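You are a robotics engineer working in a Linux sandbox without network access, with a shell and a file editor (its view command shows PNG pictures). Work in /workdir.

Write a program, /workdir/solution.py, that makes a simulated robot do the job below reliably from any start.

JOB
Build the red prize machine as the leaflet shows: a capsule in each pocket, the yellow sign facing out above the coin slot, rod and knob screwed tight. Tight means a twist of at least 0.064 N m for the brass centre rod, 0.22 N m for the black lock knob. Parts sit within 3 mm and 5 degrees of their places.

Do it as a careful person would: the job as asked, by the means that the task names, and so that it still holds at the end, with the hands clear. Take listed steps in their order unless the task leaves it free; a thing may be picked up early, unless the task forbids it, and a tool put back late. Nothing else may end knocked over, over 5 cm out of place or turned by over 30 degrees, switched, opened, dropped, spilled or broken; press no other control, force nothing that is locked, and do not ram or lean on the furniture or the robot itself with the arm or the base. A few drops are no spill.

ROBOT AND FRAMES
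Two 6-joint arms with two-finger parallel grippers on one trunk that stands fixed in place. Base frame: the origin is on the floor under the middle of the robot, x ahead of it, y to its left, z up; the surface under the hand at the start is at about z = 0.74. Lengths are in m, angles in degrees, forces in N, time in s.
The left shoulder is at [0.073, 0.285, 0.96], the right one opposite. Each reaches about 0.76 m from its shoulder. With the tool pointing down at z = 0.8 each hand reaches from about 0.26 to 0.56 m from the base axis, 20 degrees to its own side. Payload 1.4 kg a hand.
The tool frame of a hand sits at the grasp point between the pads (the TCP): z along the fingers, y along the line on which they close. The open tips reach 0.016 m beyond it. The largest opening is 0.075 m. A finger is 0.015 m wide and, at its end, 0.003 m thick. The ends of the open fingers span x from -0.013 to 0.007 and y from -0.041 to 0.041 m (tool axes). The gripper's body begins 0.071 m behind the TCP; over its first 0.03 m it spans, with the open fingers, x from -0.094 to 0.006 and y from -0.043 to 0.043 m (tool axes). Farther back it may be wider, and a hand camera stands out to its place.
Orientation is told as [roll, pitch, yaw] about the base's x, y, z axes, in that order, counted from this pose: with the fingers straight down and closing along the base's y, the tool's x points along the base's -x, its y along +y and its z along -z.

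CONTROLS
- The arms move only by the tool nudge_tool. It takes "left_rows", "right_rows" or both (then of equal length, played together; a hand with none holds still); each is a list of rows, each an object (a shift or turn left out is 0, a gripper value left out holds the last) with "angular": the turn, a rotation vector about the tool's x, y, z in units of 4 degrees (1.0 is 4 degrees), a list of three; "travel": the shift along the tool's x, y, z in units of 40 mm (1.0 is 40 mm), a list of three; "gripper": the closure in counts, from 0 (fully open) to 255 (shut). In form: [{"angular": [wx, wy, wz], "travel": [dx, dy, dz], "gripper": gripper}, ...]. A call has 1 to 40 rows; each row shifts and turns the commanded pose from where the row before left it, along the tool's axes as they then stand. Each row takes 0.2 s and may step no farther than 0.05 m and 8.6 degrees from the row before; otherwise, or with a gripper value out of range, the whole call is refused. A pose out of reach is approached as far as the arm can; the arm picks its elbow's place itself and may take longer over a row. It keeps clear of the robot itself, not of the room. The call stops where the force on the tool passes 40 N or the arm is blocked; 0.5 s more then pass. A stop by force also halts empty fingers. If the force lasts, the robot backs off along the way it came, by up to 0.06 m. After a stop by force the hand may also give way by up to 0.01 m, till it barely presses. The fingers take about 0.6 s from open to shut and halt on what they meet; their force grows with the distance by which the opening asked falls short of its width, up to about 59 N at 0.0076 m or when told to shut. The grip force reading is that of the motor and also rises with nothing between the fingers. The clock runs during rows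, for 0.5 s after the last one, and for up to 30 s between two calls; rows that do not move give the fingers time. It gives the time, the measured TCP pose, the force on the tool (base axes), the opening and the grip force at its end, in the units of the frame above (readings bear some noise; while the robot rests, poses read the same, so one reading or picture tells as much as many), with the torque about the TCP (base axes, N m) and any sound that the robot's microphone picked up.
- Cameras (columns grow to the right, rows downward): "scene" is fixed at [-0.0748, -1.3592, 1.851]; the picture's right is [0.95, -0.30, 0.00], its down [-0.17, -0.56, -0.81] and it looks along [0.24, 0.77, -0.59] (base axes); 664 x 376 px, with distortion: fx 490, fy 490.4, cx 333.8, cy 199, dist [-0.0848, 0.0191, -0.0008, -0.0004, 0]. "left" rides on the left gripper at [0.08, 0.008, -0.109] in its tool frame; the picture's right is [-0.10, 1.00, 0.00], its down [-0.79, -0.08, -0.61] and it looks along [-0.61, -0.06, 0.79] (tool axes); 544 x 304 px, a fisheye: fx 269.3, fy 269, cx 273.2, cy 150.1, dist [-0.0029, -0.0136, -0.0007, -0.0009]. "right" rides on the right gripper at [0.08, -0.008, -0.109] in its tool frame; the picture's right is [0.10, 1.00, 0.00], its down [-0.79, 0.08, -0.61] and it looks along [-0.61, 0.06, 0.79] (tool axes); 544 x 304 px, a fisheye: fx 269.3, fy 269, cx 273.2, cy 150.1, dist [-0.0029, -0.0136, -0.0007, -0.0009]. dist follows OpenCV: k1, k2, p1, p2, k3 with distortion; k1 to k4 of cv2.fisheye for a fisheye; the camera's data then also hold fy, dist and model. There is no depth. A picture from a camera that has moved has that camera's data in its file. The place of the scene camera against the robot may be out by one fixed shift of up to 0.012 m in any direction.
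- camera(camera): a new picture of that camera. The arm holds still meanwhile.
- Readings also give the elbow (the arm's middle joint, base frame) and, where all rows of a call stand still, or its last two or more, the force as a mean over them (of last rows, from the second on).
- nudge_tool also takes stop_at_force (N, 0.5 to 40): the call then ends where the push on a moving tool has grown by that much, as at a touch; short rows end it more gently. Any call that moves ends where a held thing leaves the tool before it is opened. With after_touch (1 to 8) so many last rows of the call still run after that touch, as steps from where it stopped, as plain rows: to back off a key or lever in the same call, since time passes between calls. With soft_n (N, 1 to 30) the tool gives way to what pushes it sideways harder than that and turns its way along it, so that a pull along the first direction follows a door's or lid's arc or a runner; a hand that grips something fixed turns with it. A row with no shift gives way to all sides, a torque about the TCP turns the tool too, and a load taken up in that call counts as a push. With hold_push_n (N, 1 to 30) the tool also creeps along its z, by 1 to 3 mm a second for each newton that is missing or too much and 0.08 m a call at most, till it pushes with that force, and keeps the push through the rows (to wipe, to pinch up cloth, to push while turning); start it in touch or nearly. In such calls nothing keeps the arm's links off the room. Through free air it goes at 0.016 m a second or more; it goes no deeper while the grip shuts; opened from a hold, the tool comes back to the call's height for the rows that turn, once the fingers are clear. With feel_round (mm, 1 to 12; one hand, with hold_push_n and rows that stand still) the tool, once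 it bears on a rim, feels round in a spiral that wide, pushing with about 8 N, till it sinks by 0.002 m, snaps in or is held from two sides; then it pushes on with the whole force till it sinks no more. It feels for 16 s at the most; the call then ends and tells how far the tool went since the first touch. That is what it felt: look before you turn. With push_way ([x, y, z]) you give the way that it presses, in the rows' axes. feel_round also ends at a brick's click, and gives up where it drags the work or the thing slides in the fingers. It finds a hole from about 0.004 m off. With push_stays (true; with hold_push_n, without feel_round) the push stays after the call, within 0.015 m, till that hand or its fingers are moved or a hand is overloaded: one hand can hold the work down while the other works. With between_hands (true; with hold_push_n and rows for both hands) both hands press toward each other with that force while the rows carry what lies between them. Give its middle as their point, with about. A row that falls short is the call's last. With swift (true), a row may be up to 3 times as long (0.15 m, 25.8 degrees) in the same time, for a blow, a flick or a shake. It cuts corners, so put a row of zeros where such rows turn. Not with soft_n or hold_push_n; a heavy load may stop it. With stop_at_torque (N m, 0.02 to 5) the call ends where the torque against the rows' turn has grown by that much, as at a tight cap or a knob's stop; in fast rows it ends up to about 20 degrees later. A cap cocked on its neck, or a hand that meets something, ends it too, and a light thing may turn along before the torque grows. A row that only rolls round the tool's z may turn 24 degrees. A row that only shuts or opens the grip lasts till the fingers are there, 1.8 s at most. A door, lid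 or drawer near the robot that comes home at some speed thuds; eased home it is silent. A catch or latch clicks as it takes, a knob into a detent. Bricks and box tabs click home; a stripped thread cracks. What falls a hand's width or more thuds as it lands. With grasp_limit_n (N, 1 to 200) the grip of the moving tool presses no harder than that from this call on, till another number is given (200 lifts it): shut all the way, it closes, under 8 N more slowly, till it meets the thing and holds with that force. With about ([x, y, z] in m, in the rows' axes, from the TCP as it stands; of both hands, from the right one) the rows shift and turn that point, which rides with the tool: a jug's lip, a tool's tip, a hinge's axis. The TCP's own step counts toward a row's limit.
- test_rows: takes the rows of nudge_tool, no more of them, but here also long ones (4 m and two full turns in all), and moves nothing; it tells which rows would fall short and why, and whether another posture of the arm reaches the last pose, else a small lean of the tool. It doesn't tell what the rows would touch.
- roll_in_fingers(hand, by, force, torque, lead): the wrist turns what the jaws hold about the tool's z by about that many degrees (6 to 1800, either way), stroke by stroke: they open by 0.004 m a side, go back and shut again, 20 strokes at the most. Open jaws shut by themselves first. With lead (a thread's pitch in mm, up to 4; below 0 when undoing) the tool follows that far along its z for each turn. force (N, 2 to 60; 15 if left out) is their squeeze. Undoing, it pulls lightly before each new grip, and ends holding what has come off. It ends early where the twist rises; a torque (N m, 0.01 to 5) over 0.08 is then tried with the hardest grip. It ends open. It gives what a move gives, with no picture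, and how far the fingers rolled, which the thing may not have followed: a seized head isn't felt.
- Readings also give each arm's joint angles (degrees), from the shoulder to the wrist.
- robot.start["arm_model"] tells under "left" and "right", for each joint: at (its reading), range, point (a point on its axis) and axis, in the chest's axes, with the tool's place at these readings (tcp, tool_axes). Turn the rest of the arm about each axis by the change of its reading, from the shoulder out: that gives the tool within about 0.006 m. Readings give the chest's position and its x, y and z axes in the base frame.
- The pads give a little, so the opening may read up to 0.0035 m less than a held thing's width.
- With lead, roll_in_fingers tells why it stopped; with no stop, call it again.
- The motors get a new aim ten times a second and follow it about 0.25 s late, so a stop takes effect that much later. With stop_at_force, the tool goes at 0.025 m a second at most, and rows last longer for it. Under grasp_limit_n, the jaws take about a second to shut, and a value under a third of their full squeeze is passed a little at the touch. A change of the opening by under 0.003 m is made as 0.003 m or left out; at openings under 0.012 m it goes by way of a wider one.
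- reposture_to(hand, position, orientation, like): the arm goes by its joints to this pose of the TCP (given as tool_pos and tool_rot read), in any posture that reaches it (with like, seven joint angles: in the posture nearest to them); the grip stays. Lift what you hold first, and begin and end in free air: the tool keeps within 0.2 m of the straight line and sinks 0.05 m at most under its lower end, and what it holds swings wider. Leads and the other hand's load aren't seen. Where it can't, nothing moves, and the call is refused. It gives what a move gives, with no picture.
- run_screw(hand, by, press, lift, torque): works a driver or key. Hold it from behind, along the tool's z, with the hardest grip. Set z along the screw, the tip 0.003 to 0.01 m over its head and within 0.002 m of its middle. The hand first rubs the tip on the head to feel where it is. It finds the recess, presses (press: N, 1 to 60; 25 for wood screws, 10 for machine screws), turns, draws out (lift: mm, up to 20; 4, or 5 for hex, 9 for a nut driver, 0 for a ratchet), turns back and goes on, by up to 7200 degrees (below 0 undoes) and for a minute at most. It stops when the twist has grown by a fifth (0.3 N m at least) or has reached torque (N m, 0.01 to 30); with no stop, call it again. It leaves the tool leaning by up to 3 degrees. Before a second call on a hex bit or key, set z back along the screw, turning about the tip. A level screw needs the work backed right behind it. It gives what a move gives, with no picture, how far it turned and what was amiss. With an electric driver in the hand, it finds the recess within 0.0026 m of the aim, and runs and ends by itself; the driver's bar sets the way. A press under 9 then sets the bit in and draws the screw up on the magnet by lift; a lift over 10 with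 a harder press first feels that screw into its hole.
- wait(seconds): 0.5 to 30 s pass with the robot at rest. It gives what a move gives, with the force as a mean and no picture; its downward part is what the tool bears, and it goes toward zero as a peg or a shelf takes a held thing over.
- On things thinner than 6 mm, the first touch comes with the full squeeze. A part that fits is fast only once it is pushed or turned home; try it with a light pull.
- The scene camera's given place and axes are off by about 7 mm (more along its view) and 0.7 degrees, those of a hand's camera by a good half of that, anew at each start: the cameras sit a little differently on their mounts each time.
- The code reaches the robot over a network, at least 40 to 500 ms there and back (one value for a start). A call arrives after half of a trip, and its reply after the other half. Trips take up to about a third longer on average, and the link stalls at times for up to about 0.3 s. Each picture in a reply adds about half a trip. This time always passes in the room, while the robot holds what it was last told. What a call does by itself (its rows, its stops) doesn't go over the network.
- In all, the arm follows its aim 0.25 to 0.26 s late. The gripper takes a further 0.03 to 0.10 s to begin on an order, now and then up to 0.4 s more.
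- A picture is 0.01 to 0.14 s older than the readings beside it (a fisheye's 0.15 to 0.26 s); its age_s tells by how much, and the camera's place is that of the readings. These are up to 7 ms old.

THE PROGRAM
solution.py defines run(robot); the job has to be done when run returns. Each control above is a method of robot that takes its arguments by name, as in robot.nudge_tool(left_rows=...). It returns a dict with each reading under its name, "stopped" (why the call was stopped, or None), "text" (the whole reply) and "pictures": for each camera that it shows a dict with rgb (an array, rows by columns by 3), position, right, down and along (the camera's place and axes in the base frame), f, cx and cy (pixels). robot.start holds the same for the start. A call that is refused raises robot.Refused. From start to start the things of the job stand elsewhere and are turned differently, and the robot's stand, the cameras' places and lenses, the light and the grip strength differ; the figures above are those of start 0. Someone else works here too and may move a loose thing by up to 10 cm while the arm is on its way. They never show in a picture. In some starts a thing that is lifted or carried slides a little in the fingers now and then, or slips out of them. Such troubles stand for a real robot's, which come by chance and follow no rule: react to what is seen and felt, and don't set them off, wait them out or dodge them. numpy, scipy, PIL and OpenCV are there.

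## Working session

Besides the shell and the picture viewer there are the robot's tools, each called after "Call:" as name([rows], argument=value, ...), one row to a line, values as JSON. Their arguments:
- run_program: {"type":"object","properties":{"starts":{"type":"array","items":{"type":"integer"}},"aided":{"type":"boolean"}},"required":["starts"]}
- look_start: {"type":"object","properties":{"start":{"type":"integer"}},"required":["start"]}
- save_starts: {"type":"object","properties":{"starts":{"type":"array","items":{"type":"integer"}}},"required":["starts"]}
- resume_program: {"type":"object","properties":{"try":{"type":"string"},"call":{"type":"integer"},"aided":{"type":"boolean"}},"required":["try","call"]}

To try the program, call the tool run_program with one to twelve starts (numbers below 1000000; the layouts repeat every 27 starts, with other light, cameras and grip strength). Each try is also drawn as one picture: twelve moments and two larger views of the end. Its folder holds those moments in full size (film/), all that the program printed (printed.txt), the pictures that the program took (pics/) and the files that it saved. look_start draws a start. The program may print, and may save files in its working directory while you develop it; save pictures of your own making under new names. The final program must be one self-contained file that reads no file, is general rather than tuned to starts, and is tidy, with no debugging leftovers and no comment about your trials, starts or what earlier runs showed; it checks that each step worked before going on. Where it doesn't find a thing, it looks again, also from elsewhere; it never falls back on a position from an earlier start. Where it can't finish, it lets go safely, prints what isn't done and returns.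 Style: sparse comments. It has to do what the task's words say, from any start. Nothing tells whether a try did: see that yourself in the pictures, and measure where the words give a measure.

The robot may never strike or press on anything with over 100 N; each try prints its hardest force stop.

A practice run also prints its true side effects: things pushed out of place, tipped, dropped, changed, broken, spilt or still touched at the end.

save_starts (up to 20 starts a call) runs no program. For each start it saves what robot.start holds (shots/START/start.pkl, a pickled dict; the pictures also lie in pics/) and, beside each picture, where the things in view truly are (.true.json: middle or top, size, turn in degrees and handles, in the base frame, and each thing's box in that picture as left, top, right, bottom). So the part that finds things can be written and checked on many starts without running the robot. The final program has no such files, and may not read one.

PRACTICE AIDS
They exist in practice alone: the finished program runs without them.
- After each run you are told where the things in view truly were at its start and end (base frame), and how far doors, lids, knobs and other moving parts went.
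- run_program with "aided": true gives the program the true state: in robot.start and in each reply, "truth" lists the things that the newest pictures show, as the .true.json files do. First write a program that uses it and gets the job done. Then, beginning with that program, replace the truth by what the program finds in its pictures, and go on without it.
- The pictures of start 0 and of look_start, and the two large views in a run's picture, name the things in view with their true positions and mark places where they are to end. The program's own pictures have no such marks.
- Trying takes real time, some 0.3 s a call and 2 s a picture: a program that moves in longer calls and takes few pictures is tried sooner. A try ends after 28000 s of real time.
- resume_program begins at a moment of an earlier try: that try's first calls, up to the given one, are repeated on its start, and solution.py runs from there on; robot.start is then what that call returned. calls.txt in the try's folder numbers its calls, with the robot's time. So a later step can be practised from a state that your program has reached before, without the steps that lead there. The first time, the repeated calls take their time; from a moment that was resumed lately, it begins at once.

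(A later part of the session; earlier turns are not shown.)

```bash
cd /workdir && cat src/f_rig.py src/d_robot.py; cat dev/devlib.py dev/y1.py dev/x19.py; ls runs | tail -15
```

```text
# ---------------------------------------------------------------- the robot

class Rig:
    """Moves the arms, takes pictures, and learns the arms' errors from every sight of the base."""

    def __init__(self, robot):
        self.robot = robot
        self.left, self.right = self.arms = [Arm(name) for name in HANDS]
        self.room = Room(self.arms)
        self.base = Body(BASE)
        self.belief = np.r_[np.zeros(3), CAL_MEAN, CAL_MEAN]
        self.doubt = np.diag(np.r_[1, 1, 1, CAL_SIGMA, CAL_SIGMA] ** 2)
        self.calibrated = False
        self.read(robot.start)
        for arm in self.arms:
            arm.aim = arm.command = arm.joints
            arm.window = View(robot.start["pictures"][arm.name])
            arm.window.blot([apply(arm.forward(arm.joints), piece) for opening in (0.02, 0.045, 0.075)
                             for piece in finger_pieces(opening)], [], 5)
            arm.note_mount(inverse(arm.forward(arm.joints)) @ arm.window.pose)

    def read(self, reply):
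        for arm in self.arms:
            rot = Rotation.from_euler("xyz", reply[arm.name + "_tool_rot"], degrees=True).as_matrix()
            arm.joints = arm.backward(frame(rot, reply[arm.name + "_tool_pos"]) @ DOWN)
            arm.opening = reply[arm.name + "_gripper_width"]
            if arm.held:
                arm.held.pose = arm.tool() @ arm.grasp

    def play(self, arm, path, opening=None, **options):
        """Aims at each row of joint readings in turn. False if something stopped the arm."""
        if np.isnan(path).any():
            raise Trouble(f"the {arm.name} arm does not reach")
        commands = np.array([arm.command] + [q + arm.burden(q) for q in path])
        poses, rows = arm.forward(commands), []
        for a, b in zip(poses, poses[1:]):
            step = inverse(a) @ b
            travel, turn = step[:3, 3] / 0.04, rotvec(step[:3, :3]) / (4 * DEG)
            parts = 1 + int(max(np.linalg.norm(travel) / 1.2, np.linalg.norm(turn) / 2.1))
            rows += [{"travel": (rotation(-turn * 4 * DEG * i / parts) @ travel / parts).tolist(),
                      "angular": (turn / parts).tolist()} for i in range(parts)]
        if opening is not None:
            rows[0]["gripper"] = int(np.clip(round(255 * (1 - opening / 0.075)), 0, 255))
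        for first in range(0, len(rows), 40):
            reply = self.robot.nudge_tool(**{arm.name + "_rows": rows[first:first + 40]}, **options)
            self.read(reply)
            if reply["stopped"] or "out of reach" in reply["text"] or "leant on" in reply["text"]:
                arm.aim = arm.command = arm.joints
                arm.adrift = True
                return False
        arm.aim, arm.command = np.array(path[-1]), commands[-1]
        return True

    def follow(self, arm, corners, pace=0.04, rest=1, **options):
        """Goes through joint readings on straight legs, easing in and out."""
        path = []
        for a, b in zip(corners, corners[1:]):
            for count in itertools.count(1):
                t = np.linspace(0, 1, count + 1)[:, None]
                leg = a + (b - a) * (0.5 * t + 0.5 * t * t * (3 - 2 * t))
                T = arm.forward(leg)
                turn = np.einsum("nij,nij->n", T[1:, :3, :3], T[:-1, :3, :3]).min()
                if np.linalg.norm(np.diff(T[:, :3, 3], axis=0), axis=1).max() < pace and turn > 1 + 2 * math.cos(pace * 3.4):
                    break
            path += list(leg[1:])
        return self.play(arm, path + [path[-1]] * rest, **options)

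    def travel(self, arm, goal, opening=None, room=0.02):
        """Takes a free way to the joint readings goal. False if there is none."""
        corners = self.room.route(arm, goal, room + 0.007 * bool(arm.held))
        if corners is None:
            return False
        corners = np.vstack([arm.aim, corners[1:]])
        if self.follow(arm, corners, 0.03 if arm.held else 0.04, opening=opening):
            return True
        legs = self.room.effort(corners[:-1], arm.joints) + self.room.effort(corners[1:], arm.joints)
        leg = np.argmin(legs - self.room.effort(corners[:-1], corners[1:]))
        self.follow(arm, np.vstack([arm.aim, corners[leg::-1]]), 0.02)
        return False

    def slide(self, arm, start, end, step=0.01, shake=0.0, **options):
        """Moves the tool straight from one pose to another; shaking frees the joints from sticking."""
        twist = twist_between(start, end)
        count = 1 + int(max(np.linalg.norm(twist[:3]), 0.15 * np.linalg.norm(twist[3:])) / step)
        path = arm.solve(np.array([nudged(start, twist * (i + 1) / count) for i in range(count)]))
        if arm.margin(path).min() < 0:
            raise Trouble(f"the {arm.name} arm does not reach")
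        wobble = shake * (-1.0) ** (np.arange(count) // 2)
        return self.play(arm, np.vstack([path + np.outer(wobble, STICKING), path[-1]]), **options)

    def settle(self, arm, pose, point=None, within=0.0007):
        """Brings the tool to pose with fading wobbles, which leave each joint in the middle of its play.
        Unless something is in its way, where the arm comes to rest also tells where its command truly lies."""
        goal = arm.solve(pose)
        if arm.margin(goal) < 0:
            raise Trouble(f"the {arm.name} arm does not reach")
        wobble = np.linspace(1.8, 0, 18) * (-1) ** np.arange(18)
        miss, total = np.inf, np.zeros(6)
        for _ in range(4):
            through = self.play(arm, goal + np.outer(np.r_[0, wobble], STICKING))
            before, miss = miss, np.linalg.norm(twist_between(arm.tool(), pose, point) * [1, 1, 0.5, 0.05, 0.05, 0.06])
            blocked = miss > max(0.003, 0.75 * before) and total.any()
            if not through:
                total[:] = 0
            elif arm.adrift or miss > within:
                drift = -total if blocked else (arm.joints - goal) * (1 if arm.adrift else 0.8)
                arm.aim, arm.command, arm.adrift, total = arm.aim + drift, arm.command + drift, False, total + drift
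            if miss < within or blocked:
                return

    def fingers(self, arm, opening, force=None):
        self.play(arm, [arm.aim] * 2, opening, **({} if force is None else {"grasp_limit_n": force}))

    def view(self, arm):
        view = View(self.robot.camera(camera=arm.name)["pictures"][arm.name])
        if len(arm.mounts) < 12:
            arm.note_mount(inverse(arm.forward(arm.joints)) @ view.pose)
        view.arm, view.joints = arm, arm.backward(view.pose @ inverse(arm.mount))
        view.pose = arm.tool(view.joints) @ arm.lens()
        other = self.room.other(arm)
        view.blot([apply(arm.tool(view.joints), p) for p in finger_pieces(arm.opening)], [], 3 if self.calibrated else 9)
        balls = np.vstack([carried(other.tool(), HAND_BALLS), link_balls(other, other.joints)])
        view.blot([apply(other.tool(), p) for p in finger_pieces(other.opening)], balls, 2 if self.calibrated else 20)
        return view

    def sighting(self, trace):
        """The base's pose before a camera, with the weight that it deserves."""
        view = trace.view
        motion = trace.motion(self.base.middle)
        cov = np.linalg.inv((motion.T * trace.sure) @ motion / Fit.NOISE ** 2 + np.diag([100.0] * 3 + [1.0] * 3))
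        play = view.arm.play(view.joints, self.base.middle)
        return view.arm, view.joints, inverse(view.pose) @ self.base.pose, np.linalg.cholesky(np.linalg.inv(cov + play @ play.T)).T

    def learn(self, sightings, keep=True):
        """Updates the base's place and both arms' errors. Returns each sighting's squared misfit, in sigmas."""
        def misfit(x, arm, joints, seen, weight):
            base, cal = yawed(x[2], (x[0], x[1], TABLE)), x[spans[arm]]
            return weight @ twist_between(base, arm.tool(joints, cal) @ arm.lens(cal) @ seen, apply(base, BASE.middle))

        spans = {self.left: np.arange(3, 23), self.right: np.arange(23, 43)}
        self.belief[:3] = *self.base.pos[:2], heading(self.base.pose)
        x = np.r_[self.belief[:3], self.left.cal, self.right.cal]
        for _ in range(2 if self.calibrated else 4):
            information = np.linalg.inv(self.doubt)
            slope = information @ (x - self.belief)
            for sighting in sightings:
                error = misfit(x, *sighting)
                rates = np.zeros((6, len(x)))
                for i in np.r_[0:3, spans[sighting[0]]]:
                    rates[:, i] = (misfit(x + 1e-6 * (np.arange(len(x)) == i), *sighting) - error) / 1e-6
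                trust = 1 / (1 + error @ error / (12 if self.calibrated else 100))
                information += trust * rates.T @ rates
                slope += trust * rates.T @ error
            x = x - np.linalg.solve(information, slope)
        for arm, span in spans.items():
            arm.cal = x[span]
        self.base.pose = yawed(x[2], (x[0], x[1], TABLE))
        if keep:
            self.belief, self.doubt = x, np.linalg.inv(information)
        return [(misfit(x, *sighting) ** 2).sum() for sighting in sightings]

    def loosen_base(self, by=0.003):
        self.doubt[:3, :3] += np.diag([by, by, by / 0.1]) ** 2

    def park(self, arm):
        for room, y in itertools.product((0.02, 0.01), (0.45, 0.36)):
            goal = arm.backward(shift(0.27, y * arm.side, 1.03) @ pitched(-15 * DEG) @ DOWN)
            if self.room.effort(arm.joints, goal) < 0.03 or self.travel(arm, goal, room=room):
                return

    def look(self, arm, points, distance, elevation, liking=None, but=(), share=0.9, also=(), count=2500):
        """Takes a picture from where the camera sees points, and all it can of the sets in also. None if it cannot."""
        sets = [points, *also]
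        target = np.mean([some.mean(0) for some in sets], axis=0)
        q, cameras = self.room.outlooks(arm, target, distance, elevation, 30 if also else 0, count)
        merit = -self.room.effort(q, arm.joints) + (liking(q, cameras) if liking else 0)
        for some in sets if also else ():
            local = (some[::1 + len(some) // 40] - cameras[:, None, :3, 3]) @ cameras[:, :3, :3]
            merit += 2.5 * arm.window.shows(arm.window.pixels(local)).mean(1)
        tries = 0
        for some in np.array_split(np.argsort(-merit), 1 + len(q) // 20):
            for i in some[self.room.clearance(arm, q[some]) > 0.018] if len(some) else ():
                if tries < 5 and self.room.exposed(arm, cameras[i, :3, 3], points, but) >= share:
                    tries += 1
                    if self.travel(arm, q[i]):
                        return self.view(arm)
        return None

    def deck(self):
        return apply(self.base.pose, rectangle(0.072, 0.072, DECK + 0.001, 0.03)[:, :3])

    def frame_base(self, view, rough):
        """Moves the view till the base's edges match. Returns their trace, or None."""
        if rough:
            spots = table_grid(0.008).reshape(-1, 3)
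            near = red_boxes(view, 0.07, DECK, spots[np.linalg.norm(spots - self.base.pos, axis=1) < 0.09])
            if near:
                turn = wrap(heading(near[0]) - heading(self.base.pose), math.pi / 2)
                view.pose = self.base.pose @ inverse(yawed(heading(self.base.pose) + turn, near[0][:3, 3])) @ view.pose
            orbit = np.vstack([skew(self.base.middle - view.eye), np.eye(3)]) * 2 * DEG
            Fit([view], [self.base], {view: np.hstack([spread(6, 6, 6, 0.3, 0.3, 0.3), orbit])}, self.room.bodies)
        fit = Fit([view], [self.base], {view: spread(4, 4, 4, 1, 1, 1)}, self.room.bodies)
        share, count = fit.support(self.base)
        return fit.traces[0] if share > 0.7 and count > 80 else None

    def find_base(self):
        spots, self.room.bodies = table_grid(0.01).reshape(-1, 3), []
        for (x, y), arm in itertools.product(((0.45, 0), (0.62, 0), (0.33, 0), (0.5, -0.2), (0.5, 0.2)), self.arms[::-1]):
            self.park(self.room.other(arm))
            view = self.look(arm, np.array([[x, y, TABLE + DECK]]), (0.32, 0.45), (45, 85))
            for pose in red_boxes(view, 0.07, DECK, spots)[:3] if view else ():
                self.base.pose, view.pose = pose, arm.tool(view.joints) @ arm.lens()
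                trace = self.frame_base(view, True)
                if trace:
                    self.room.bodies.append(self.base)
                    self.learn([self.sighting(trace)], keep=False)
                    return
        raise Trouble("the base is not to be seen")

    def sight_base(self, arm, count, sightings):
        """Adds sightings of the base from that many more postures of the arm. False if it is missed again and again."""
        def unlike(q, cameras):
            if known < 2 and not self.calibrated or not used:
                return -3 * np.linalg.norm(cameras[:, :3, 3] - self.base.middle, axis=1) + misses * self.room.rng.uniform(0, 0.2, len(q))
            return np.linalg.norm((q[:, None] - used) * [1, 1, 1, 1, 1.3, 0.5], axis=-1).min(1)

        self.park(self.room.other(arm))
        used = [view.joints for view in sightings if view.arm is arm]
        for known in range(len(used), len(used) + count):
            for misses in range(4):
                view = self.look(arm, self.deck(), (0.2, 0.42), (35, 85), unlike, share=0.5)
                used += [view.joints] if view else []
                trace = view and self.frame_base(view, known < 4 and not self.calibrated)
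                if trace:
                    sightings[view] = self.sighting(trace)
                    self.learn(sightings.values(), keep=False)
                    break
                self.note('missed base')
            else:
                return False
        return True

    def glance(self, x, y):
        """A picture, from high up, of the table round this place."""
        for arm in sorted((arm for arm in self.arms if not arm.held), key=lambda arm: -y * arm.side):
            self.park(self.room.other(arm))
            view = self.look(arm, np.array([[x, y, TABLE]]), (0.3, 0.46), (48, 88), share=0,
                             liking=lambda q, cameras: np.abs(cameras[:, 1, 0]) + self.room.rng.uniform(0, 0.4, len(q)))
            if view:
                return [view]
        return []

    def track(self, views):
        """Follows the base in these pictures. False if they show that it is not where it was."""
        free = {view: view.arm.play(view.joints, view.eye) for view in views}
        before = self.base.pose
        fit = Fit(views, [self.base], {**free, self.base: spread(2, 2, 0, 0, 0, 1)}, self.room.bodies)
        good = [t for t in fit.traces if fit.support(self.base, t.view)[0] > 0.6 and t.sure.sum() > 50]
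        if good:
            sightings = [self.sighting(trace) for trace in good]
            if np.abs(twist_between(before, self.base.pose) * [1, 1, 0, 0, 0, 0.1]).max() > 0.0015:
                self.loosen_base()
            else:
                self.base.pose = before
            self.learn(sightings)
        else:
            fit.undo()
        for view in views:
            view.pose = view.arm.tool(view.joints) @ view.arm.lens()
        return bool(good) or fit.samples < 120 or fit.support(self.base)[0] > 0.5


# ---------------------------------------------------------------- the robot's bulk

FINGER = np.array([[16, 8, 3], [9, 11, 5], [2, 14, 7], [-6, 20, 9], [-14, 27, 11], [-22, 34, 14], [-31, 42, 17],
                   [-42, 56, 22], [-52, 80, 26], [-58, 94, 29], [-71, 94, 29]]) / 1000
HAND_BALLS = np.array([(x, y, -86, 19) for x in (-80, -56, -32, -8) for y in (-28, 0, 28)]
                      + [(-44, 0, -120, 38), (-44, 0, -150, 38), (4, 0, -122, 16), (28, 0, -122, 16),
                         (54, 0, -120, 16), (84, 0, -118, 24)]) / 1000
STAND = Body(Shape("stand", [np.zeros((0, 6))], [Box(0.15, 0.42, 0.6, 0.92, x=-0.02), Box(0.06, 0.08, 0.9, 1.6, x=-0.04)]),
             np.eye(4))


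def finger_pieces(opening):
    """Convex pieces of both fingers and of the slide that bears them, in the tool frame."""
    pieces = []
    for side in (-1, 1):
        rings = [[(x, side * (opening / 2 + y), z) for x in (0.006, -reach) for y in (0, thick)]
                 for z, reach, thick in FINGER]
        pieces += [np.array(a + b) for a, b in zip(rings, rings[1:])]
    for y in np.linspace(-0.066, 0.044, 6):
        pieces.append(np.array(list(itertools.product((0.008, -0.094), (y, y + 0.022), (-0.06, -0.1)))))
    return pieces


def finger_points(opening):
    return np.array([(x, side * (opening / 2 + y), z, 0) for side in (-1, 1) for z, reach, thick in FINGER
                     for x in np.linspace(0.006, -reach, 2 + int(reach / 0.011)) for y in (0, thick)])


def carried(T, balls):
    """Balls given in the tool frame, at each of the tool poses T."""
    points = balls[:, :3] @ np.swapaxes(T[..., :3, :3], -1, -2) + T[..., None, :3, 3]
    return np.concatenate([points, np.broadcast_to(balls[:, 3:], points.shape[:-1] + (1,))], -1)


def link_balls(arm, q):
    shoulder, elbow, bend, wrist, motor = np.moveaxis(apply(arm.stand(), arm.chain(q + arm.error(q))[1]), -2, 0)
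    points = [shoulder + (elbow - shoulder) * t for t in (0.5, 0.75, 1)]
    points += [elbow + (bend - elbow) * t for t in (0.2, 0.4, 0.6, 0.8, 1)] + [wrist, motor, motor + 0.3 * (bend - wrist)]
    points = np.stack(points, -2)
    return np.concatenate([points, np.broadcast_to([[0.048]] * 8 + [[0.042]] * 3, points.shape[:-1] + (1,))], -1)


def rough_balls(arm, q, opening):
    """A coarse hull of the whole arm, for keeping the arms apart."""
    fingers = [(x, side * (opening / 2 + y), z, r) for side in (-1, 1) for x, y, z, r in
               ((-0.003, 0.002, 0.005, 0.012), (-0.012, 0.006, -0.02, 0.02), (-0.02, 0.012, -0.05, 0.028),
                (-0.065, 0.012, -0.06, 0.028))]
    return np.concatenate([carried(arm.tool(q), np.vstack([fingers, HAND_BALLS])), link_balls(arm, q)], -2)
# ---- dev only
import pickle, time, sys, traceback, copyreg, io
np.set_printoptions(suppress=True, linewidth=200, precision=2)
MMDEG = np.repeat([1e3, 1 / DEG], 3)
class Spy:
    def __init__(s, robot, n=0):
        s.r = robot; s.start = robot.start; s.Refused = robot.Refused; s.n = n; s.truth = {}; s.last = robot.start; s.note(robot.start)
    def note(s, rep):
        t = rep.get('truth')
        if t: s.truth = t['things'] if isinstance(t, dict) else t
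    def __getattr__(s, k):
        f = getattr(s.r, k)
        def g(**kw):
            s.n += 1
            rep = f(**kw); s.note(rep)
            if k != 'camera':
                s.last = rep
                ex = [l for l in rep['text'].split('\n') if l and not l.startswith(('left_', 'right_', 'chest', 'time', 'truth', 'left joints', 'right joints'))]
                if ex or rep['stopped']: print(f'  #{s.n}', k, (' | '.join(ex)).replace('; the commanded pose is now the measured one', '')[:200])
            return rep
        return g
SHAPES = {k: v for k, v in globals().items() if isinstance(v, Shape)}
class P_(pickle.Pickler):
    def persistent_id(s, o):
        if isinstance(o, Spy): return ('spy', 0)
        if isinstance(o, Shape):
            for k, v in SHAPES.items():
                if v is o: return ('shape', k)
        if isinstance(o, type) and globals().get(o.__name__) is o: return ('cls', o.__name__)
    def reducer_override(s, o):
        if type(o) is View: return copyreg._reconstructor, (View, object, None), {**o.__dict__, 'rgb': None, 'image': None, 'hues': None, 'blind': None, 'png': cv2.imencode('.png', o.blind)[1].tobytes()}
        if globals().get(type(o).__name__) is type(o) and not isinstance(o, (Spy, BaseException)) and hasattr(o, '__dict__'): return copyreg._reconstructor, (type(o), object, None), o.__dict__
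        return NotImplemented
class U_(pickle.Unpickler):
    spy = None
    def persistent_load(s, p): return s.spy if p[0] == 'spy' else globals()[p[1]]
def vset_(s, d):
    s.__dict__.update(d); s.blind = cv2.imdecode(np.frombuffer(d['png'], np.uint8), 0)
View.__setstate__ = vset_
_view = Rig.view
def view_(self, arm):
    v = _view(self, arm); v.n = self.robot.n
    return v
Rig.view = view_
def dump(o, name):
    with open(name, 'wb') as f: P_(f).dump(o)
def undump(name, spy=None):
    u = U_(open(name, 'rb')); u.spy = spy
    return u.load()
def checkpoint(o, spy, tag):
    dump((spy.n, o), f'ck_{tag}.pkl'); print(f'[ck {tag} call {spy.n} t={spy.last["time_s"]:.0f} cpu={time.process_time():.0f}]')
def restore(robot, path):
    spy = Spy(robot); spy.n, o = undump(path, spy)
    return spy, o
def things(spy, name): return [t for t in spy.truth if name in t['name']]
def tpose(t): 
    T = yawed(t['yaw'] * DEG, (*t['centre'][:2], t['foot_top_z'][0]))
    return T @ shift(y=0.011) if 'base' in t['name'] else T
def paint(fit, name, sc=2):
    ims = []
    for v in fit.views:
        im = cv2.resize(v.rgb[:, :, ::-1], None, fx=sc, fy=sc, interpolation=cv2.INTER_CUBIC)
        for t in fit.traces:
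            if t.view is v:
                for u, s in zip(v.project(apply(t.body.pose, t.local)), t.sure): cv2.circle(im, tuple(int(round(a)) for a in (u + .5) * sc - .5), 1, (0, 255, 0) if s > .4 else (255, 0, 255), -1)
        ims.append(im)
    cv2.imwrite(name, np.hstack(ims), [cv2.IMWRITE_JPEG_QUALITY, 80])
def populate(rig, spy, truth):
    G = rig.base.pose @ inverse(tpose([t for t in truth if 'base' in t['name']][0]))
    names = {'wheel': WHEEL, 'capsule': CAPSULE, 'rod': ROD, 'post': POST, 'sign': SIGN, 'plain': PANE, 'lid': LID}
    P = {k: [Body(s, G @ tpose(t)) for t in truth if k in t['name']] for k, s in names.items()}
    mid = lambda L: frame(L[0].pose[:3, :3], np.r_[np.mean([b.pos[:2] for b in L], 0), TABLE])
    P['prack'] = [Body(POST_RACK, mid(P['post'] + P['rod']))]; P['grack'] = [Body(PANE_RACK, mid(P['sign'] + P['plain']))]; P['tray'] = [Body(TRAY, mid(P['capsule']))]
    P['knob'] = [Body(KNOB, shift(.531, -.381, .74))]
    for L in P.values(): rig.room.bodies += L
    rig.P = P; rig.room.floor = TABLE
def T0truth(n):
    import json
    return json.load(open(f'/workdir/shots/{n}/pics/000_scene.true.json'))['things']

LOG = []
_play = Rig.play
def play_(self, arm, path, opening=None, **kw):
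    ok = _play(self, arm, path, opening, **kw)
    LOG.append((self.robot.n, arm.name, np.array(path[-1]), np.zeros(6), arm.joints.copy(), self.robot.last[arm.name + '_contact_force'], self.robot.last[arm.name + '_moment'], arm.opening))
    return ok
Rig.play = play_
def note_(self, tag, fit=None, part=None, off=None):
    if not hasattr(self, 'robot'): return
    n = self.robot.n; out = [f'#{n}', tag]
    if tag == 'SNAP': return dump((self, fit), f's{n:04d}.pkl')
    if fit is not None:
        paint(fit, f'f{n:04d}_{tag.split()[0]}.jpg')
        if part is not None: out += [part.name, ' '.join('%.2f/%d' % fit.support(part, v) for v in fit.views)]
    if off is not None: out.append(' '.join('%.1f' % v for v in off * MMDEG))
    if part is not None and self.robot.truth and things(self.robot, 'base'):
        B = tpose(things(self.robot, 'base')[0]); mine = apply(inverse(self.base.pose), part.middle)
        c = [(np.linalg.norm(apply(inverse(B), t['centre']) - mine), t) for t in self.robot.truth]
        d, t = min(c, key=lambda a: a[0])
        if d < 0.02: out += ['err', ' '.join('%.1f' % v for v in (apply(inverse(B), t['centre']) - mine) * 1e3), 'tilt', t['tilt']]
    print(*out)
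Finder.note = note_
def guarded(f):
    def run(robot):
        out = sys.stdout; sys.stdout = open('log.txt', 'w', buffering=1)
        try: f(robot)
        except Exception: traceback.print_exc(limit=-4, file=sys.stdout)
        finally:
            pickle.dump(LOG, open('play.pkl', 'wb')); sys.stdout.close(); sys.stdout = out
            print(*[l[:110] for l in open('log.txt').read().split('\n')[-2:-1]], sep='\n')
    return run

STEPS = 'prepare wheel capsules rod posts panes lid knob'.split()
def steps(rig, spy, names):
    for k in names:
        getattr(rig, k)(); checkpoint(rig, spy, k)
@guarded
def run(robot):
    spy = Spy(robot); rig = Builder(spy)
    steps(rig, spy, STEPS + ['clear_away'])
@guarded
def run(robot):
    spy, rig = restore(robot, '/workdir/runs/031_start73/ck_lid.pkl')
    rig.room.wall = 0.67
    for a in rig.arms: a.__dict__.setdefault('adrift', False)
    steps(rig, spy, ['knob', 'clear_away'])
038_start194
038_start195
038_start196
039_start179
039_start181
039_start203
039_start204
039_start206
039_start207
039_start208
039_start216
039_start220
039_start223
039_start226
039_start228
```

```bash
cd /workdir && cat src/c_vis.py
```

```text
# ---------------------------------------------------------------- shapes

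def line(a, b, step=0.004):
    """Edge samples: rows of a point and the edge's direction."""
    a, b = np.array(a, float), np.array(b, float)
    n = max(2, round(np.linalg.norm(b - a) / step))
    along = (np.arange(n)[:, None] + 1) / (n + 1)
    return np.hstack([a + (b - a) * along, np.tile(unit(b - a), (n, 1))])


def outline(corners, step=0.004):
    return np.vstack([line(a, b, step) for a, b in zip(corners, corners[1:] + corners[:1])])


def rectangle(hx, hy, z, step=0.004, x=0.0, y=0.0):
    return outline([(x - hx, y - hy, z), (x + hx, y - hy, z), (x + hx, y + hy, z), (x - hx, y + hy, z)], step)


def uprights(hx, hy, z0, z1, step=0.004):
    return np.vstack([line((x, y, z0), (x, y, z1), step) for x in (-hx, hx) for y in (-hy, hy)])


def circle(radius, z, step=0.003, x=0.0, y=0.0):
    a = np.linspace(0, 2 * math.pi, max(8, round(2 * math.pi * radius / step)), endpoint=False)
    return np.c_[x + radius * np.cos(a), y + radius * np.sin(a), z + 0 * a, -np.sin(a), np.cos(a), 0 * a]


class Box:
    def __init__(self, hx, hy, z0, z1, x=0.0, y=0.0, clear=False):
        self.centre = np.array([x, y, (z0 + z1) / 2])
        self.half = np.array([hx, hy, (z1 - z0) / 2])
        self.clear = clear

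    def distance(self, points):
        d = np.abs(points - self.centre) - self.half
        return np.linalg.norm(np.maximum(d, 0), axis=-1) + np.minimum(d.max(-1), 0)

    def hides(self, eye, points, grow):
        d = points - eye
        d[np.abs(d) < 1e-9] = 1e-9
        a, b = (self.centre - self.half - grow - eye) / d, (self.centre + self.half + grow - eye) / d
        near, far = np.minimum(a, b).max(1), np.maximum(a, b).min(1)
        return (near < far) & (near < 1) & (far > 0)

    def contour(self, eye):
        return np.zeros((0, 6))

    def skin(self):
        steps = [np.linspace(-1, 1, 2 + int(h / 0.008)) for h in self.half]
        grid = np.array(list(itertools.product(*steps)))
        return self.centre + self.half * grid[(np.abs(grid) > 0.999).sum(1) > 1]


class Cylinder:
    def __init__(self, radius, z0, z1, sides=True, clear=False):
        self.radius, self.z0, self.z1, self.sides, self.clear = radius, z0, z1, sides, clear

    def distance(self, points):
        d = np.stack([np.hypot(points[..., 0], points[..., 1]) - self.radius,
                      np.maximum(self.z0 - points[..., 2], points[..., 2] - self.z1)], -1)
        return np.linalg.norm(np.maximum(d, 0), axis=-1) + np.minimum(d.max(-1), 0)

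    def hides(self, eye, points, grow):
        d = points - eye
        d[np.abs(d) < 1e-9] = 1e-9
        a, b = (d[:, :2] ** 2).sum(1), d[:, :2] @ eye[:2]
        disc = b * b - a * (eye[:2] @ eye[:2] - (self.radius + grow) ** 2)
        root = np.sqrt(np.maximum(disc, 0))
        low, high = (self.z0 - grow - eye[2]) / d[:, 2], (self.z1 + grow - eye[2]) / d[:, 2]
        near = np.maximum((-b - root) / a, np.minimum(low, high))
        far = np.minimum((-b + root) / a, np.maximum(low, high))
        return (disc > 0) & (near < far) & (near < 1) & (far > 0)

    def contour(self, eye):
        """The two lines along which the cylinder's side shows against what lies behind it."""
        away = math.hypot(eye[0], eye[1])
        if not self.sides:
            return np.zeros((0, 6))
        half = math.acos(min(1.0, self.radius / (away + 1e-9)))
        ends = [self.radius * np.array([math.cos(a), math.sin(a)])
                for a in math.atan2(eye[1], eye[0]) + np.array([-half, half])]
        return np.vstack([line((*e, self.z0), (*e, self.z1), 0.003) for e in ends])

    def skin(self):
        levels = np.linspace(self.z0, self.z1, 2 + int((self.z1 - self.z0) / 0.02))
        return np.vstack([circle(self.radius, z, 0.014)[:, :3] for z in levels])


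class Ball:
    def __init__(self, radius, z, clear=False):
        self.radius, self.centre, self.clear = radius, UP * z, clear

    def distance(self, points):
        return np.linalg.norm(points - self.centre, axis=-1) - self.radius

    def hides(self, eye, points, grow):
        d = points - eye
        return self.distance(eye + d * (d @ (self.centre - eye) / (d * d).sum(1)).clip(0, 1)[:, None]) < grow

    def contour(self, eye):
        ray = eye - self.centre
        near = self.radius * min(1.0, self.radius / np.linalg.norm(ray))
        rot = about(2, math.atan2(ray[1], ray[0])) @ about(1, math.acos(unit(ray)[2]))
        ring = circle(math.sqrt(self.radius ** 2 - near ** 2), near, 0.002)
        return np.hstack([ring[:, :3] @ rot.T + self.centre, ring[:, 3:] @ rot.T])

    def skin(self):
        return np.vstack([circle(self.radius * math.cos(a), self.radius * math.sin(a), 0.014)[:, :3] + self.centre
                          for a in (0.6, math.pi / 2)])


class Shape:
    """Edges that show in pictures, and solids that hide them and must not be hit.
    With a tint, the edges of its opaque solids count only next to that colour; edges fainter than grain hardly count."""

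    def __init__(self, name, edges, solids, weight=0.0, tint=None, grain=2.0):
        self.name, self.edges, self.solids = name, np.vstack(edges), solids
        self.weight, self.tint, self.grain = weight, tint, grain
        self.skin = np.vstack([solid.skin() for solid in solids])
        self.middle = (self.skin.min(0) + self.skin.max(0)) / 2
        self.size = np.linalg.norm(self.skin - self.middle, axis=1).max()
        self.height = self.skin[:, 2].max()
        rim = np.unique((self.skin * [1, 1, 0]).round(3), axis=0)
        self.foot = np.vstack([rim, 0.6 * rim[::3], 0.25 * rim[::8]])


class Body:
    """A thing on the table, or one that rides in a holder; seat is its pose there, slot the first one."""

    def __init__(self, shape, seat=None, holder=None):
        self.name, self.shape, self.holder = shape.name, shape, holder
        self.seat = self.slot = seat

    @property
    def pose(self):
        return self.holder.pose @ self.seat if self.holder else self.seat

    @pose.setter
    def pose(self, pose):
        self.seat = inverse(self.holder.pose) @ pose if self.holder else pose

    @property
    def pos(self):
        return self.pose[:3, 3]

    @property
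    def middle(self):
        return apply(self.pose, self.shape.middle)

    @property
    def skin(self):
        return apply(self.pose, self.shape.skin)

    def distance(self, points):
        local = apply(inverse(self.pose), points)
        return np.min([solid.distance(local) for solid in self.shape.solids], axis=0)

    def hides(self, eye, points, grow):
        back = inverse(self.pose)
        eye, points = apply(back, eye), apply(back, points)
        hidden = np.zeros(len(points), bool)
        for solid in self.shape.solids:
            if not solid.clear:
                hidden |= solid.hides(eye, points, grow)
            elif isinstance(solid, Box) and abs(unit(eye - solid.centre)[1]) < 0.15:
                hidden |= solid.hides(eye, points, 0.0007)  # seen edge on, a pane is a mirror
        return hidden


# ---------------------------------------------------------------- pictures

class View:
    """A picture with its camera. Hand pictures also know the arm and what it hides."""

    def __init__(self, picture):
        self.rgb = picture["rgb"]
        self.image = cv2.GaussianBlur(self.rgb.astype(np.float32), (0, 0), 0.6)
        u, _, v = np.linalg.svd(np.array([picture["right"], picture["down"], picture["along"]]).T)
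        self.pose = frame(u @ v, picture["position"])
        self.focal = np.array([picture["f"], picture["fy"]])
        self.centre = np.array([picture["cx"], picture["cy"]])
        self.dist = np.array(picture["dist"])
        self.fisheye = picture["model"] == "fisheye"
        rows, cols = np.indices(self.rgb.shape[:2])
        rim = 1.06 * self.focal[0] if self.fisheye else np.inf
        self.blind = (np.hypot(cols - self.centre[0], rows - self.centre[1]) > rim).astype(np.uint8)
        self.arm = self.joints = self.hues = None

    @property
    def eye(self):
        return self.pose[:3, 3]

    def pixels(self, local):
        r = np.hypot(local[..., 0], local[..., 1]) + 1e-12
        k = self.dist
        if self.fisheye:
            t = np.minimum(np.arctan2(r, local[..., 2]), 1.5)
            bent = t * (1 + t * t * (k[0] + t * t * (k[1] + t * t * (k[2] + t * t * k[3]))))
        else:
            t = np.minimum(r / np.maximum(local[..., 2], 1e-6), 1.5)
            bent = t * (1 + t * t * (k[0] + t * t * k[1]))
        return local[..., :2] * (bent / r)[..., None] * self.focal + self.centre

    def project(self, points):
        return self.pixels((points - self.eye) @ self.pose[:3, :3])

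    def blot(self, pieces, balls, grow):
        """Marks as hidden what lies behind convex pieces and balls."""
        mask = np.zeros_like(self.blind)
        for piece in pieces:
            local = (piece - self.eye) @ self.pose[:3, :3]
            if local[:, 2].min() > 0.005:
                cv2.fillConvexPoly(mask, cv2.convexHull(self.pixels(local).round().astype(np.int32)), 1)
        for ball in balls:
            local = (ball[:3] - self.eye) @ self.pose[:3, :3]
            if local[2] > 0.005:
                radius = 1.1 * self.focal[0] * ball[3] / np.linalg.norm(local)
                cv2.circle(mask, self.pixels(local).round().astype(int).tolist(), int(radius), 1, -1)
        self.blind |= cv2.dilate(mask, cv2.getStructuringElement(cv2.MORPH_ELLIPSE, (2 * grow + 1,) * 2))

    def shows(self, uv):
        rows, cols = self.blind.shape
        u, v = np.round(uv[..., 0]).astype(int), np.round(uv[..., 1]).astype(int)
        inside = (u > 2) & (u < cols - 3) & (v > 2) & (v < rows - 3)
        return inside & (self.blind[v.clip(0, rows - 1), u.clip(0, cols - 1)] == 0)

    def sees(self, points, bodies=(), own=None):
        seen = self.shows(self.project(points))
        rays = points - self.eye
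        depth = np.linalg.norm(rays, axis=1)
        for body in bodies:
            offset = body.middle - self.eye
            if (offset @ offset - (rays @ offset / depth) ** 2).min() < (body.shape.size + 0.03) ** 2:
                seen &= ~body.hides(self.eye, points, -0.0003)
        if own is not None:
            seen &= ~own.hides(self.eye, points, -0.0003)
        return seen

    def colours(self, uv, image=None):
        grid = uv.reshape(-1, uv.shape[-2], 2).astype(np.float32)
        out = cv2.remap(self.image if image is None else image, grid, None, cv2.INTER_CUBIC,
                        borderMode=cv2.BORDER_REPLICATE)
        return out.reshape(uv.shape[:-1] + out.shape[2:])


class Trace:
    """A body's visible edge samples in a view, each with the picture's contrast across it."""
    STEP = 0.5

    def __init__(self, view, body, others):
        self.view, self.body = view, body
        eye = apply(inverse(body.pose), view.eye)
        samples = np.vstack([body.shape.edges] + [s.contour(eye) for s in body.shape.solids])
        points, tangents = apply(body.pose, samples[:, :3]), samples[:, 3:] @ body.pose[:3, :3].T
        uv = view.project(points)
        run = view.project(points + 1e-4 * tangents) - uv
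        scale = 1e-4 * view.focal[0] / np.linalg.norm(points - view.eye, axis=1)
        keep = view.sees(points, [b for b in others if b is not body], body)
        keep &= np.linalg.norm(run, axis=1) > 0.15 * scale
        self.local, self.points, self.uv, self.run = samples[keep, :3], points[keep], uv[keep], unit(run[keep])
        self.glaring = np.abs((unit(points - view.eye) * tangents)[keep, :2].sum(1)) > 0.78
        self.normal = self.run[:, ::-1] * [1, -1]
        self.count = int(keep.sum())
        self.slope = np.stack([((view.project(self.points + 1e-5 * axis) - self.uv) * self.normal).sum(1)
                               for axis in np.eye(3)], 1) / 1e-5

    def motion(self, centre):
        """Pixels across each edge for a twist of the body about centre."""
        return np.hstack([self.slope, np.cross(self.points - centre, self.slope)])

    def scan(self, reach):
        offsets = np.arange(-reach - 1, reach + 1) * self.STEP
        offsets = np.r_[offsets, offsets[-1] + self.STEP]
        middle = self.uv[:, None] + offsets[None, :, None] * self.normal[:, None]
        before, on, after = (self.view.colours(middle + a * self.run[:, None]) for a in (-1, 0, 1))
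        mean = (before + on + after) / 3
        across = np.linalg.norm(mean[:, 2:] - mean[:, :-2], axis=-1)
        lengthwise = np.linalg.norm(after - before, axis=-1)[:, 1:-1] / 2
        contrast = np.maximum(across - lengthwise, 0) / (1.5 + 0.015 * mean[:, 1:-1].mean(-1))
        a, b, c = across[:, :-2], across[:, 1:-1], across[:, 2:]
        self.peaks = np.zeros(across.shape, np.float32)
        self.peaks[:, 1:-1] = (b >= a) & (b > c)
        shape = self.body.shape
        self.peaks *= contrast ** 2 / (contrast ** 2 + shape.grain ** 2) * self.view.shows(middle[:, 1:-1])
        if shape.tint:
            tinted = (np.min([s.distance(self.local) for s in shape.solids if not s.clear], axis=0) < 0.0006) & ~self.glaring
            self.peaks[tinted] *= cv2.dilate(shape.tint(mean), np.ones((1, 7), np.uint8))[tinted, 1:-1]
        self.places = np.tile(offsets[1:-1], (self.count, 1))
        self.places[:, 1:-1] += np.clip(0.5 * (a - c) / np.minimum(a - 2 * b + c, -1e-6), -1, 1) * self.STEP


def sift(peaks, motion, rng, draws=600):
    """Cross-entropy search for the unit-normal step that lays most samples on edges."""
    count, dof = motion.shape
    reach = peaks.shape[1] // 2
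    rows = np.arange(count)[:, None] * peaks.shape[1]
    mean, root = np.zeros(dof), np.eye(dof)
    motion = (motion / Trace.STEP).astype(np.float32)
    for _ in range(14):
        blur = max(1.2, 0.3 * float(np.sqrt(((motion @ root) ** 2).sum(1).mean())))
        kernel = np.exp(-0.5 * (np.arange(-int(3 * blur), int(3 * blur) + 1) / blur) ** 2)
        field = 1 - np.exp(-1.5 * cv2.filter2D(peaks, -1, kernel[None], borderType=cv2.BORDER_CONSTANT))
        field[:, [0, -1]] = 0
        steps = mean + rng.standard_normal((draws, dof)) @ root.T
        index = (motion @ steps.T.astype(np.float32) + reach + 0.5).clip(0, 2 * reach).astype(np.int32)
        score = field.ravel()[rows + index].sum(0) - 0.4 * (steps ** 2).sum(1)
        best = steps[np.argsort(-score)[:draws // 12]]
        mean = best.mean(0)
        root = np.linalg.cholesky(0.8 * np.cov(best.T).reshape(dof, dof) + 0.2 * root @ root.T)
        if blur == 1.2 and np.sqrt(((motion @ root) ** 2).sum(1).mean()) < 1.5:
            break
    return mean


def pull(peaks, places, moved, width):
    """For each sample: how far its edge is, and how surely it has one."""
    gap = places - moved[:, None]
    weight = peaks * np.exp(-0.5 * (gap / width) ** 2)
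    total = weight.sum(1)
    return (weight * gap).sum(1) / (total + 1e-9), total / (total + 0.15)


class Fit:
    """Moves cameras and bodies, each within its one-sigma twists, till the edges match.

    free maps a view or a body to its twists about its eye or middle. Bodies that are
    seen but not free stand still and so hold the cameras."""
    NOISE = 0.9

    def __init__(self, views, bodies, free, others=()):
        self.views, self.bodies = views, bodies
        self.others = list(dict.fromkeys(list(bodies) + list(others)))
        self.items = {}
        dof = 0
        for item, twists in free.items():
            twists = twists[:, np.abs(twists).sum(0) > 0]
            if twists.shape[1] > 6:
                twists = np.linalg.cholesky(twists @ twists.T)
            centre = (item.eye if isinstance(item, View) else item.middle).copy()
            self.items[item] = (slice(dof, dof + twists.shape[1]), twists, centre, item.pose.copy())
            dof += twists.shape[1]
        self.state = np.zeros(dof)
        self.traces = []
        self.round(np.random.default_rng(0))
        self.round(None)

    def round(self, rng):
        self.traces = [t for t in (Trace(v, b, self.others) for v in self.views for b in self.bodies) if t.count > 2]
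        if not self.traces:
            return
        motion = np.vstack([self.motion(trace) for trace in self.traces])
        reach = 8 if rng is None else int(np.clip(3 * np.linalg.norm(motion, axis=1).max() + 2, 4, 45) / Trace.STEP)
        for trace in self.traces:
            trace.scan(reach)
        peaks, places = (np.vstack([getattr(t, name) for t in self.traces]) for name in ("peaks", "places"))
        step = np.zeros(len(self.state))
        if rng is not None and len(step):
            some = slice(None, None, 1 + len(peaks) // 500)
            step = sift(peaks[some], motion[some], rng)
        for width in (1.2, 0.9, 0.7, 0.6, 0.5, 0.5):
            gap, sure = pull(peaks, places, motion @ step, width)
            weighted = motion.T * sure / self.NOISE ** 2
            step = step + np.linalg.solve(weighted @ motion + np.eye(len(step)), weighted @ gap - self.state - step)
        self.state += step
        self.adopt()
        ends = np.cumsum([t.count for t in self.traces])[:-1]
        for trace, some in zip(self.traces, np.split(sure, ends)):
            trace.sure = some

    def motion(self, trace):
        rows = np.zeros((trace.count, len(self.state)))
        for item, sign in ((trace.body, 1), (trace.body.holder, 1), (trace.view, -1)):
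            if item in self.items:
                span, twists, centre, _ = self.items[item]
                rows[:, span] = sign * trace.motion(centre + (twists @ self.state[span])[:3]) @ twists
        return rows

    def support(self, body, view=None, above=-1.0):
        """The share of the body's visible samples that lie on an edge, and how many these are."""
        sure = [t.sure[t.local[:, 2] > above] for t in self.traces if body in (t.body, t.body.holder) and view in (None, t.view)]
        count = sum(some.sum() for some in sure) / 0.85
        return count / max(sum(map(len, sure)), 1), count

    def score(self, body):
        """How far the samples that lie on an edge outnumber half of all."""
        share, count = self.support(body)
        return count * (1 - 0.5 / max(share, 0.1))

    def shows(self, body, share=0.5, count=15, above=-1.0):
        return all(np.greater(self.support(body, above=above), (share, count)))

    @property
    def samples(self):
        return sum(trace.count for trace in self.traces)

    def adopt(self):
        for item, (span, twists, centre, start) in self.items.items():
            item.pose = nudged(start, twists @ self.state[span], centre)

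    def undo(self):
        for item, (_, _, _, start) in self.items.items():
            item.pose = start
```

```bash
cd /workdir && ls runs/039_start204/pics | sed -n '1,200p' | grep png | tr '\n' ' '; echo; cat runs/039_start204/printed.txt; cat dev/lastpics.py; ls runs/039_start204
```

```text
000_left.png 000_right.png 000_scene.png 004_right.png 008_left.png 012_right.png 015_right.png 018_right.png 020_right.png 023_right.png 025_right.png 028_right.png 031_right.png 035_left.png 038_left.png 041_left.png 044_left.png 047_left.png 050_left.png 054_left.png 057_left.png 061_right.png 065_left.png 067_left.png 069_left.png 073_right.png 075_right.png 078_right.png 081_right.png 086_left.png 125_left.png 129_left.png 148_left.png 151_right.png 154_right.png 156_right.png 158_right.png 162_right.png 165_left.png 168_left.png 170_left.png 172_left.png 174_left.png 178_right.png 181_left.png 185_left.png 194_right.png 195_left.png 196_right.png 202_left.png 203_right.png 209_left.png 210_right.png 214_left.png 217_left.png 225_right.png 226_left.png 227_right.png 230_left.png 231_right.png 234_left.png 236_right.png 239_left.png 240_right.png 246_left.png 247_right.png 251_left.png 254_left.png 264_right.png 265_left.png 266_right.png 271_left.png 272_right.png 278_left.png 279_right.png 282_left.png 286_left.png 288_left.png 290_left.png 292_left.png 294_left.png 296_left.png 298_left.png 300_left.png 302_left.png 305_left.png 307_left.png 309_left.png 311_left.png 313_left.png 315_left.png 317_left.png 319_left.png 321_left.png 323_left.png 326_left.png 328_left.png 330_left.png 332_left.png 334_left.png 
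Stopped: the capsule tray is not to be seen. Not done: capsules, rod, posts, panes, lid, knob.
import sys, glob, cv2, numpy as np
d, a, b = sys.argv[1], int(sys.argv[2]), int(sys.argv[3])
fs = sorted(glob.glob(f'/workdir/runs/{d}/pics/*.png'), key=lambda f: int(f.split('/')[-1].split('_')[0]))[a:b or None]
tiles = []
for f in fs:
    t = cv2.resize(cv2.imread(f), (384, 215), interpolation=cv2.INTER_AREA)
    cv2.putText(t, f.split('/')[-1][:-4], (30, 14), 0, 0.5, (0, 255, 0), 1); tiles.append(t)
while len(tiles) % 4: tiles.append(tiles[0] * 0)
cv2.imwrite(sys.argv[4], np.vstack([np.hstack(tiles[i:i + 4]) for i in range(0, len(tiles), 4)]))
calls.txt
film
film.png
pics
printed.txt
solution.py
```

```bash
cd /workdir && python3 -c "
import cv2,numpy as np
fs=['282_left','286_left','288_left','290_left','292_left','294_left']
t=[cv2.imread(f'runs/039_start204/pics/{f}.png') for f in fs]
cv2.imwrite('/tmp/a.png',np.vstack([np.hstack(t[:2]),np.hstack(t[2:4]),np.hstack(t[4:])]))"; ls runs/039_start204/pics | tail -5; cat src/a_head.py | sed -n 1,106p
```

```text
385_right.png
387_right.json
387_right.png
389_right.json
389_right.png
"""Builds the prize machine: wheel, capsules, rod, posts, panes, lid, knob.

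Each arm is calibrated from pictures of the base. Parts are found and followed by fitting
their edges in the hand cameras' pictures, on the table, in the fingers and on the machine.
"""
import itertools
import math
import os
from collections import namedtuple
from contextlib import suppress

os.environ.setdefault("OPENBLAS_NUM_THREADS", "1")

import cv2
import numpy as np
from scipy.sparse import coo_matrix
from scipy.sparse.csgraph import dijkstra
from scipy.spatial.transform import Rotation

DEG = math.pi / 180
TABLE = 0.74
UP = np.array([0.0, 0.0, 1.0])
HANDS = ("left", "right")


class Trouble(Exception):
    """A step did not work."""


# ---------------------------------------------------------------- poses

def frame(rot=None, pos=(0, 0, 0)):
    T = np.eye(4)
    if rot is not None:
        T[:3, :3] = rot
    T[:3, 3] = pos
    return T


def inverse(T):
    return frame(T[:3, :3].T, -T[:3, :3].T @ T[:3, 3])


def apply(T, points):
    return np.asarray(points) @ T[:3, :3].T + T[:3, 3]


def rotation(vector):
    return cv2.Rodrigues(np.array(vector, float))[0]


def rotvec(rot):
    return Rotation.from_matrix(rot).as_rotvec()


def shift(x=0.0, y=0.0, z=0.0):
    return frame(pos=(x, y, z))


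def yawed(angle, pos=(0, 0, 0)):
    return frame(rotation(UP * angle), pos)


def pitched(angle):
    return frame(rotation([0, angle, 0]))


def nudged(T, twist, centre=None):
    """T shifted by twist[:3] and turned by twist[3:] about centre, in base axes."""
    centre = T[:3, 3] if centre is None else centre
    rot = rotation(twist[3:])
    return frame(rot, centre + twist[:3] - rot @ centre) @ T


def twist_between(A, B, centre=None):
    centre = A[:3, 3] if centre is None else centre
    D = B @ inverse(A)
    return np.r_[apply(D, centre) - centre, rotvec(D[:3, :3])]


def heading(T):
    return math.atan2(T[1, 0] - T[0, 1], T[0, 0] + T[1, 1])


def lean(T):
    return math.acos(min(1.0, max(-1.0, T[2, 2])))


def wrap(angle, period=2 * math.pi):
    return (angle + period / 2) % period - period / 2


def unit(v):
    return v / (np.linalg.norm(v, axis=-1, keepdims=True) + 1e-12)


def skew(v):
    return np.array([[0, -v[2], v[1]], [v[2], 0, -v[0]], [-v[1], v[0], 0]])


def spread(*sigmas):
    """One-sigma twists (columns) from shifts in mm and turns in degrees."""
    return np.diag(np.array(sigmas, float) * np.repeat([0.001, DEG], 3))


DOWN = frame(np.diag([-1.0, 1.0, -1.0]))
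```

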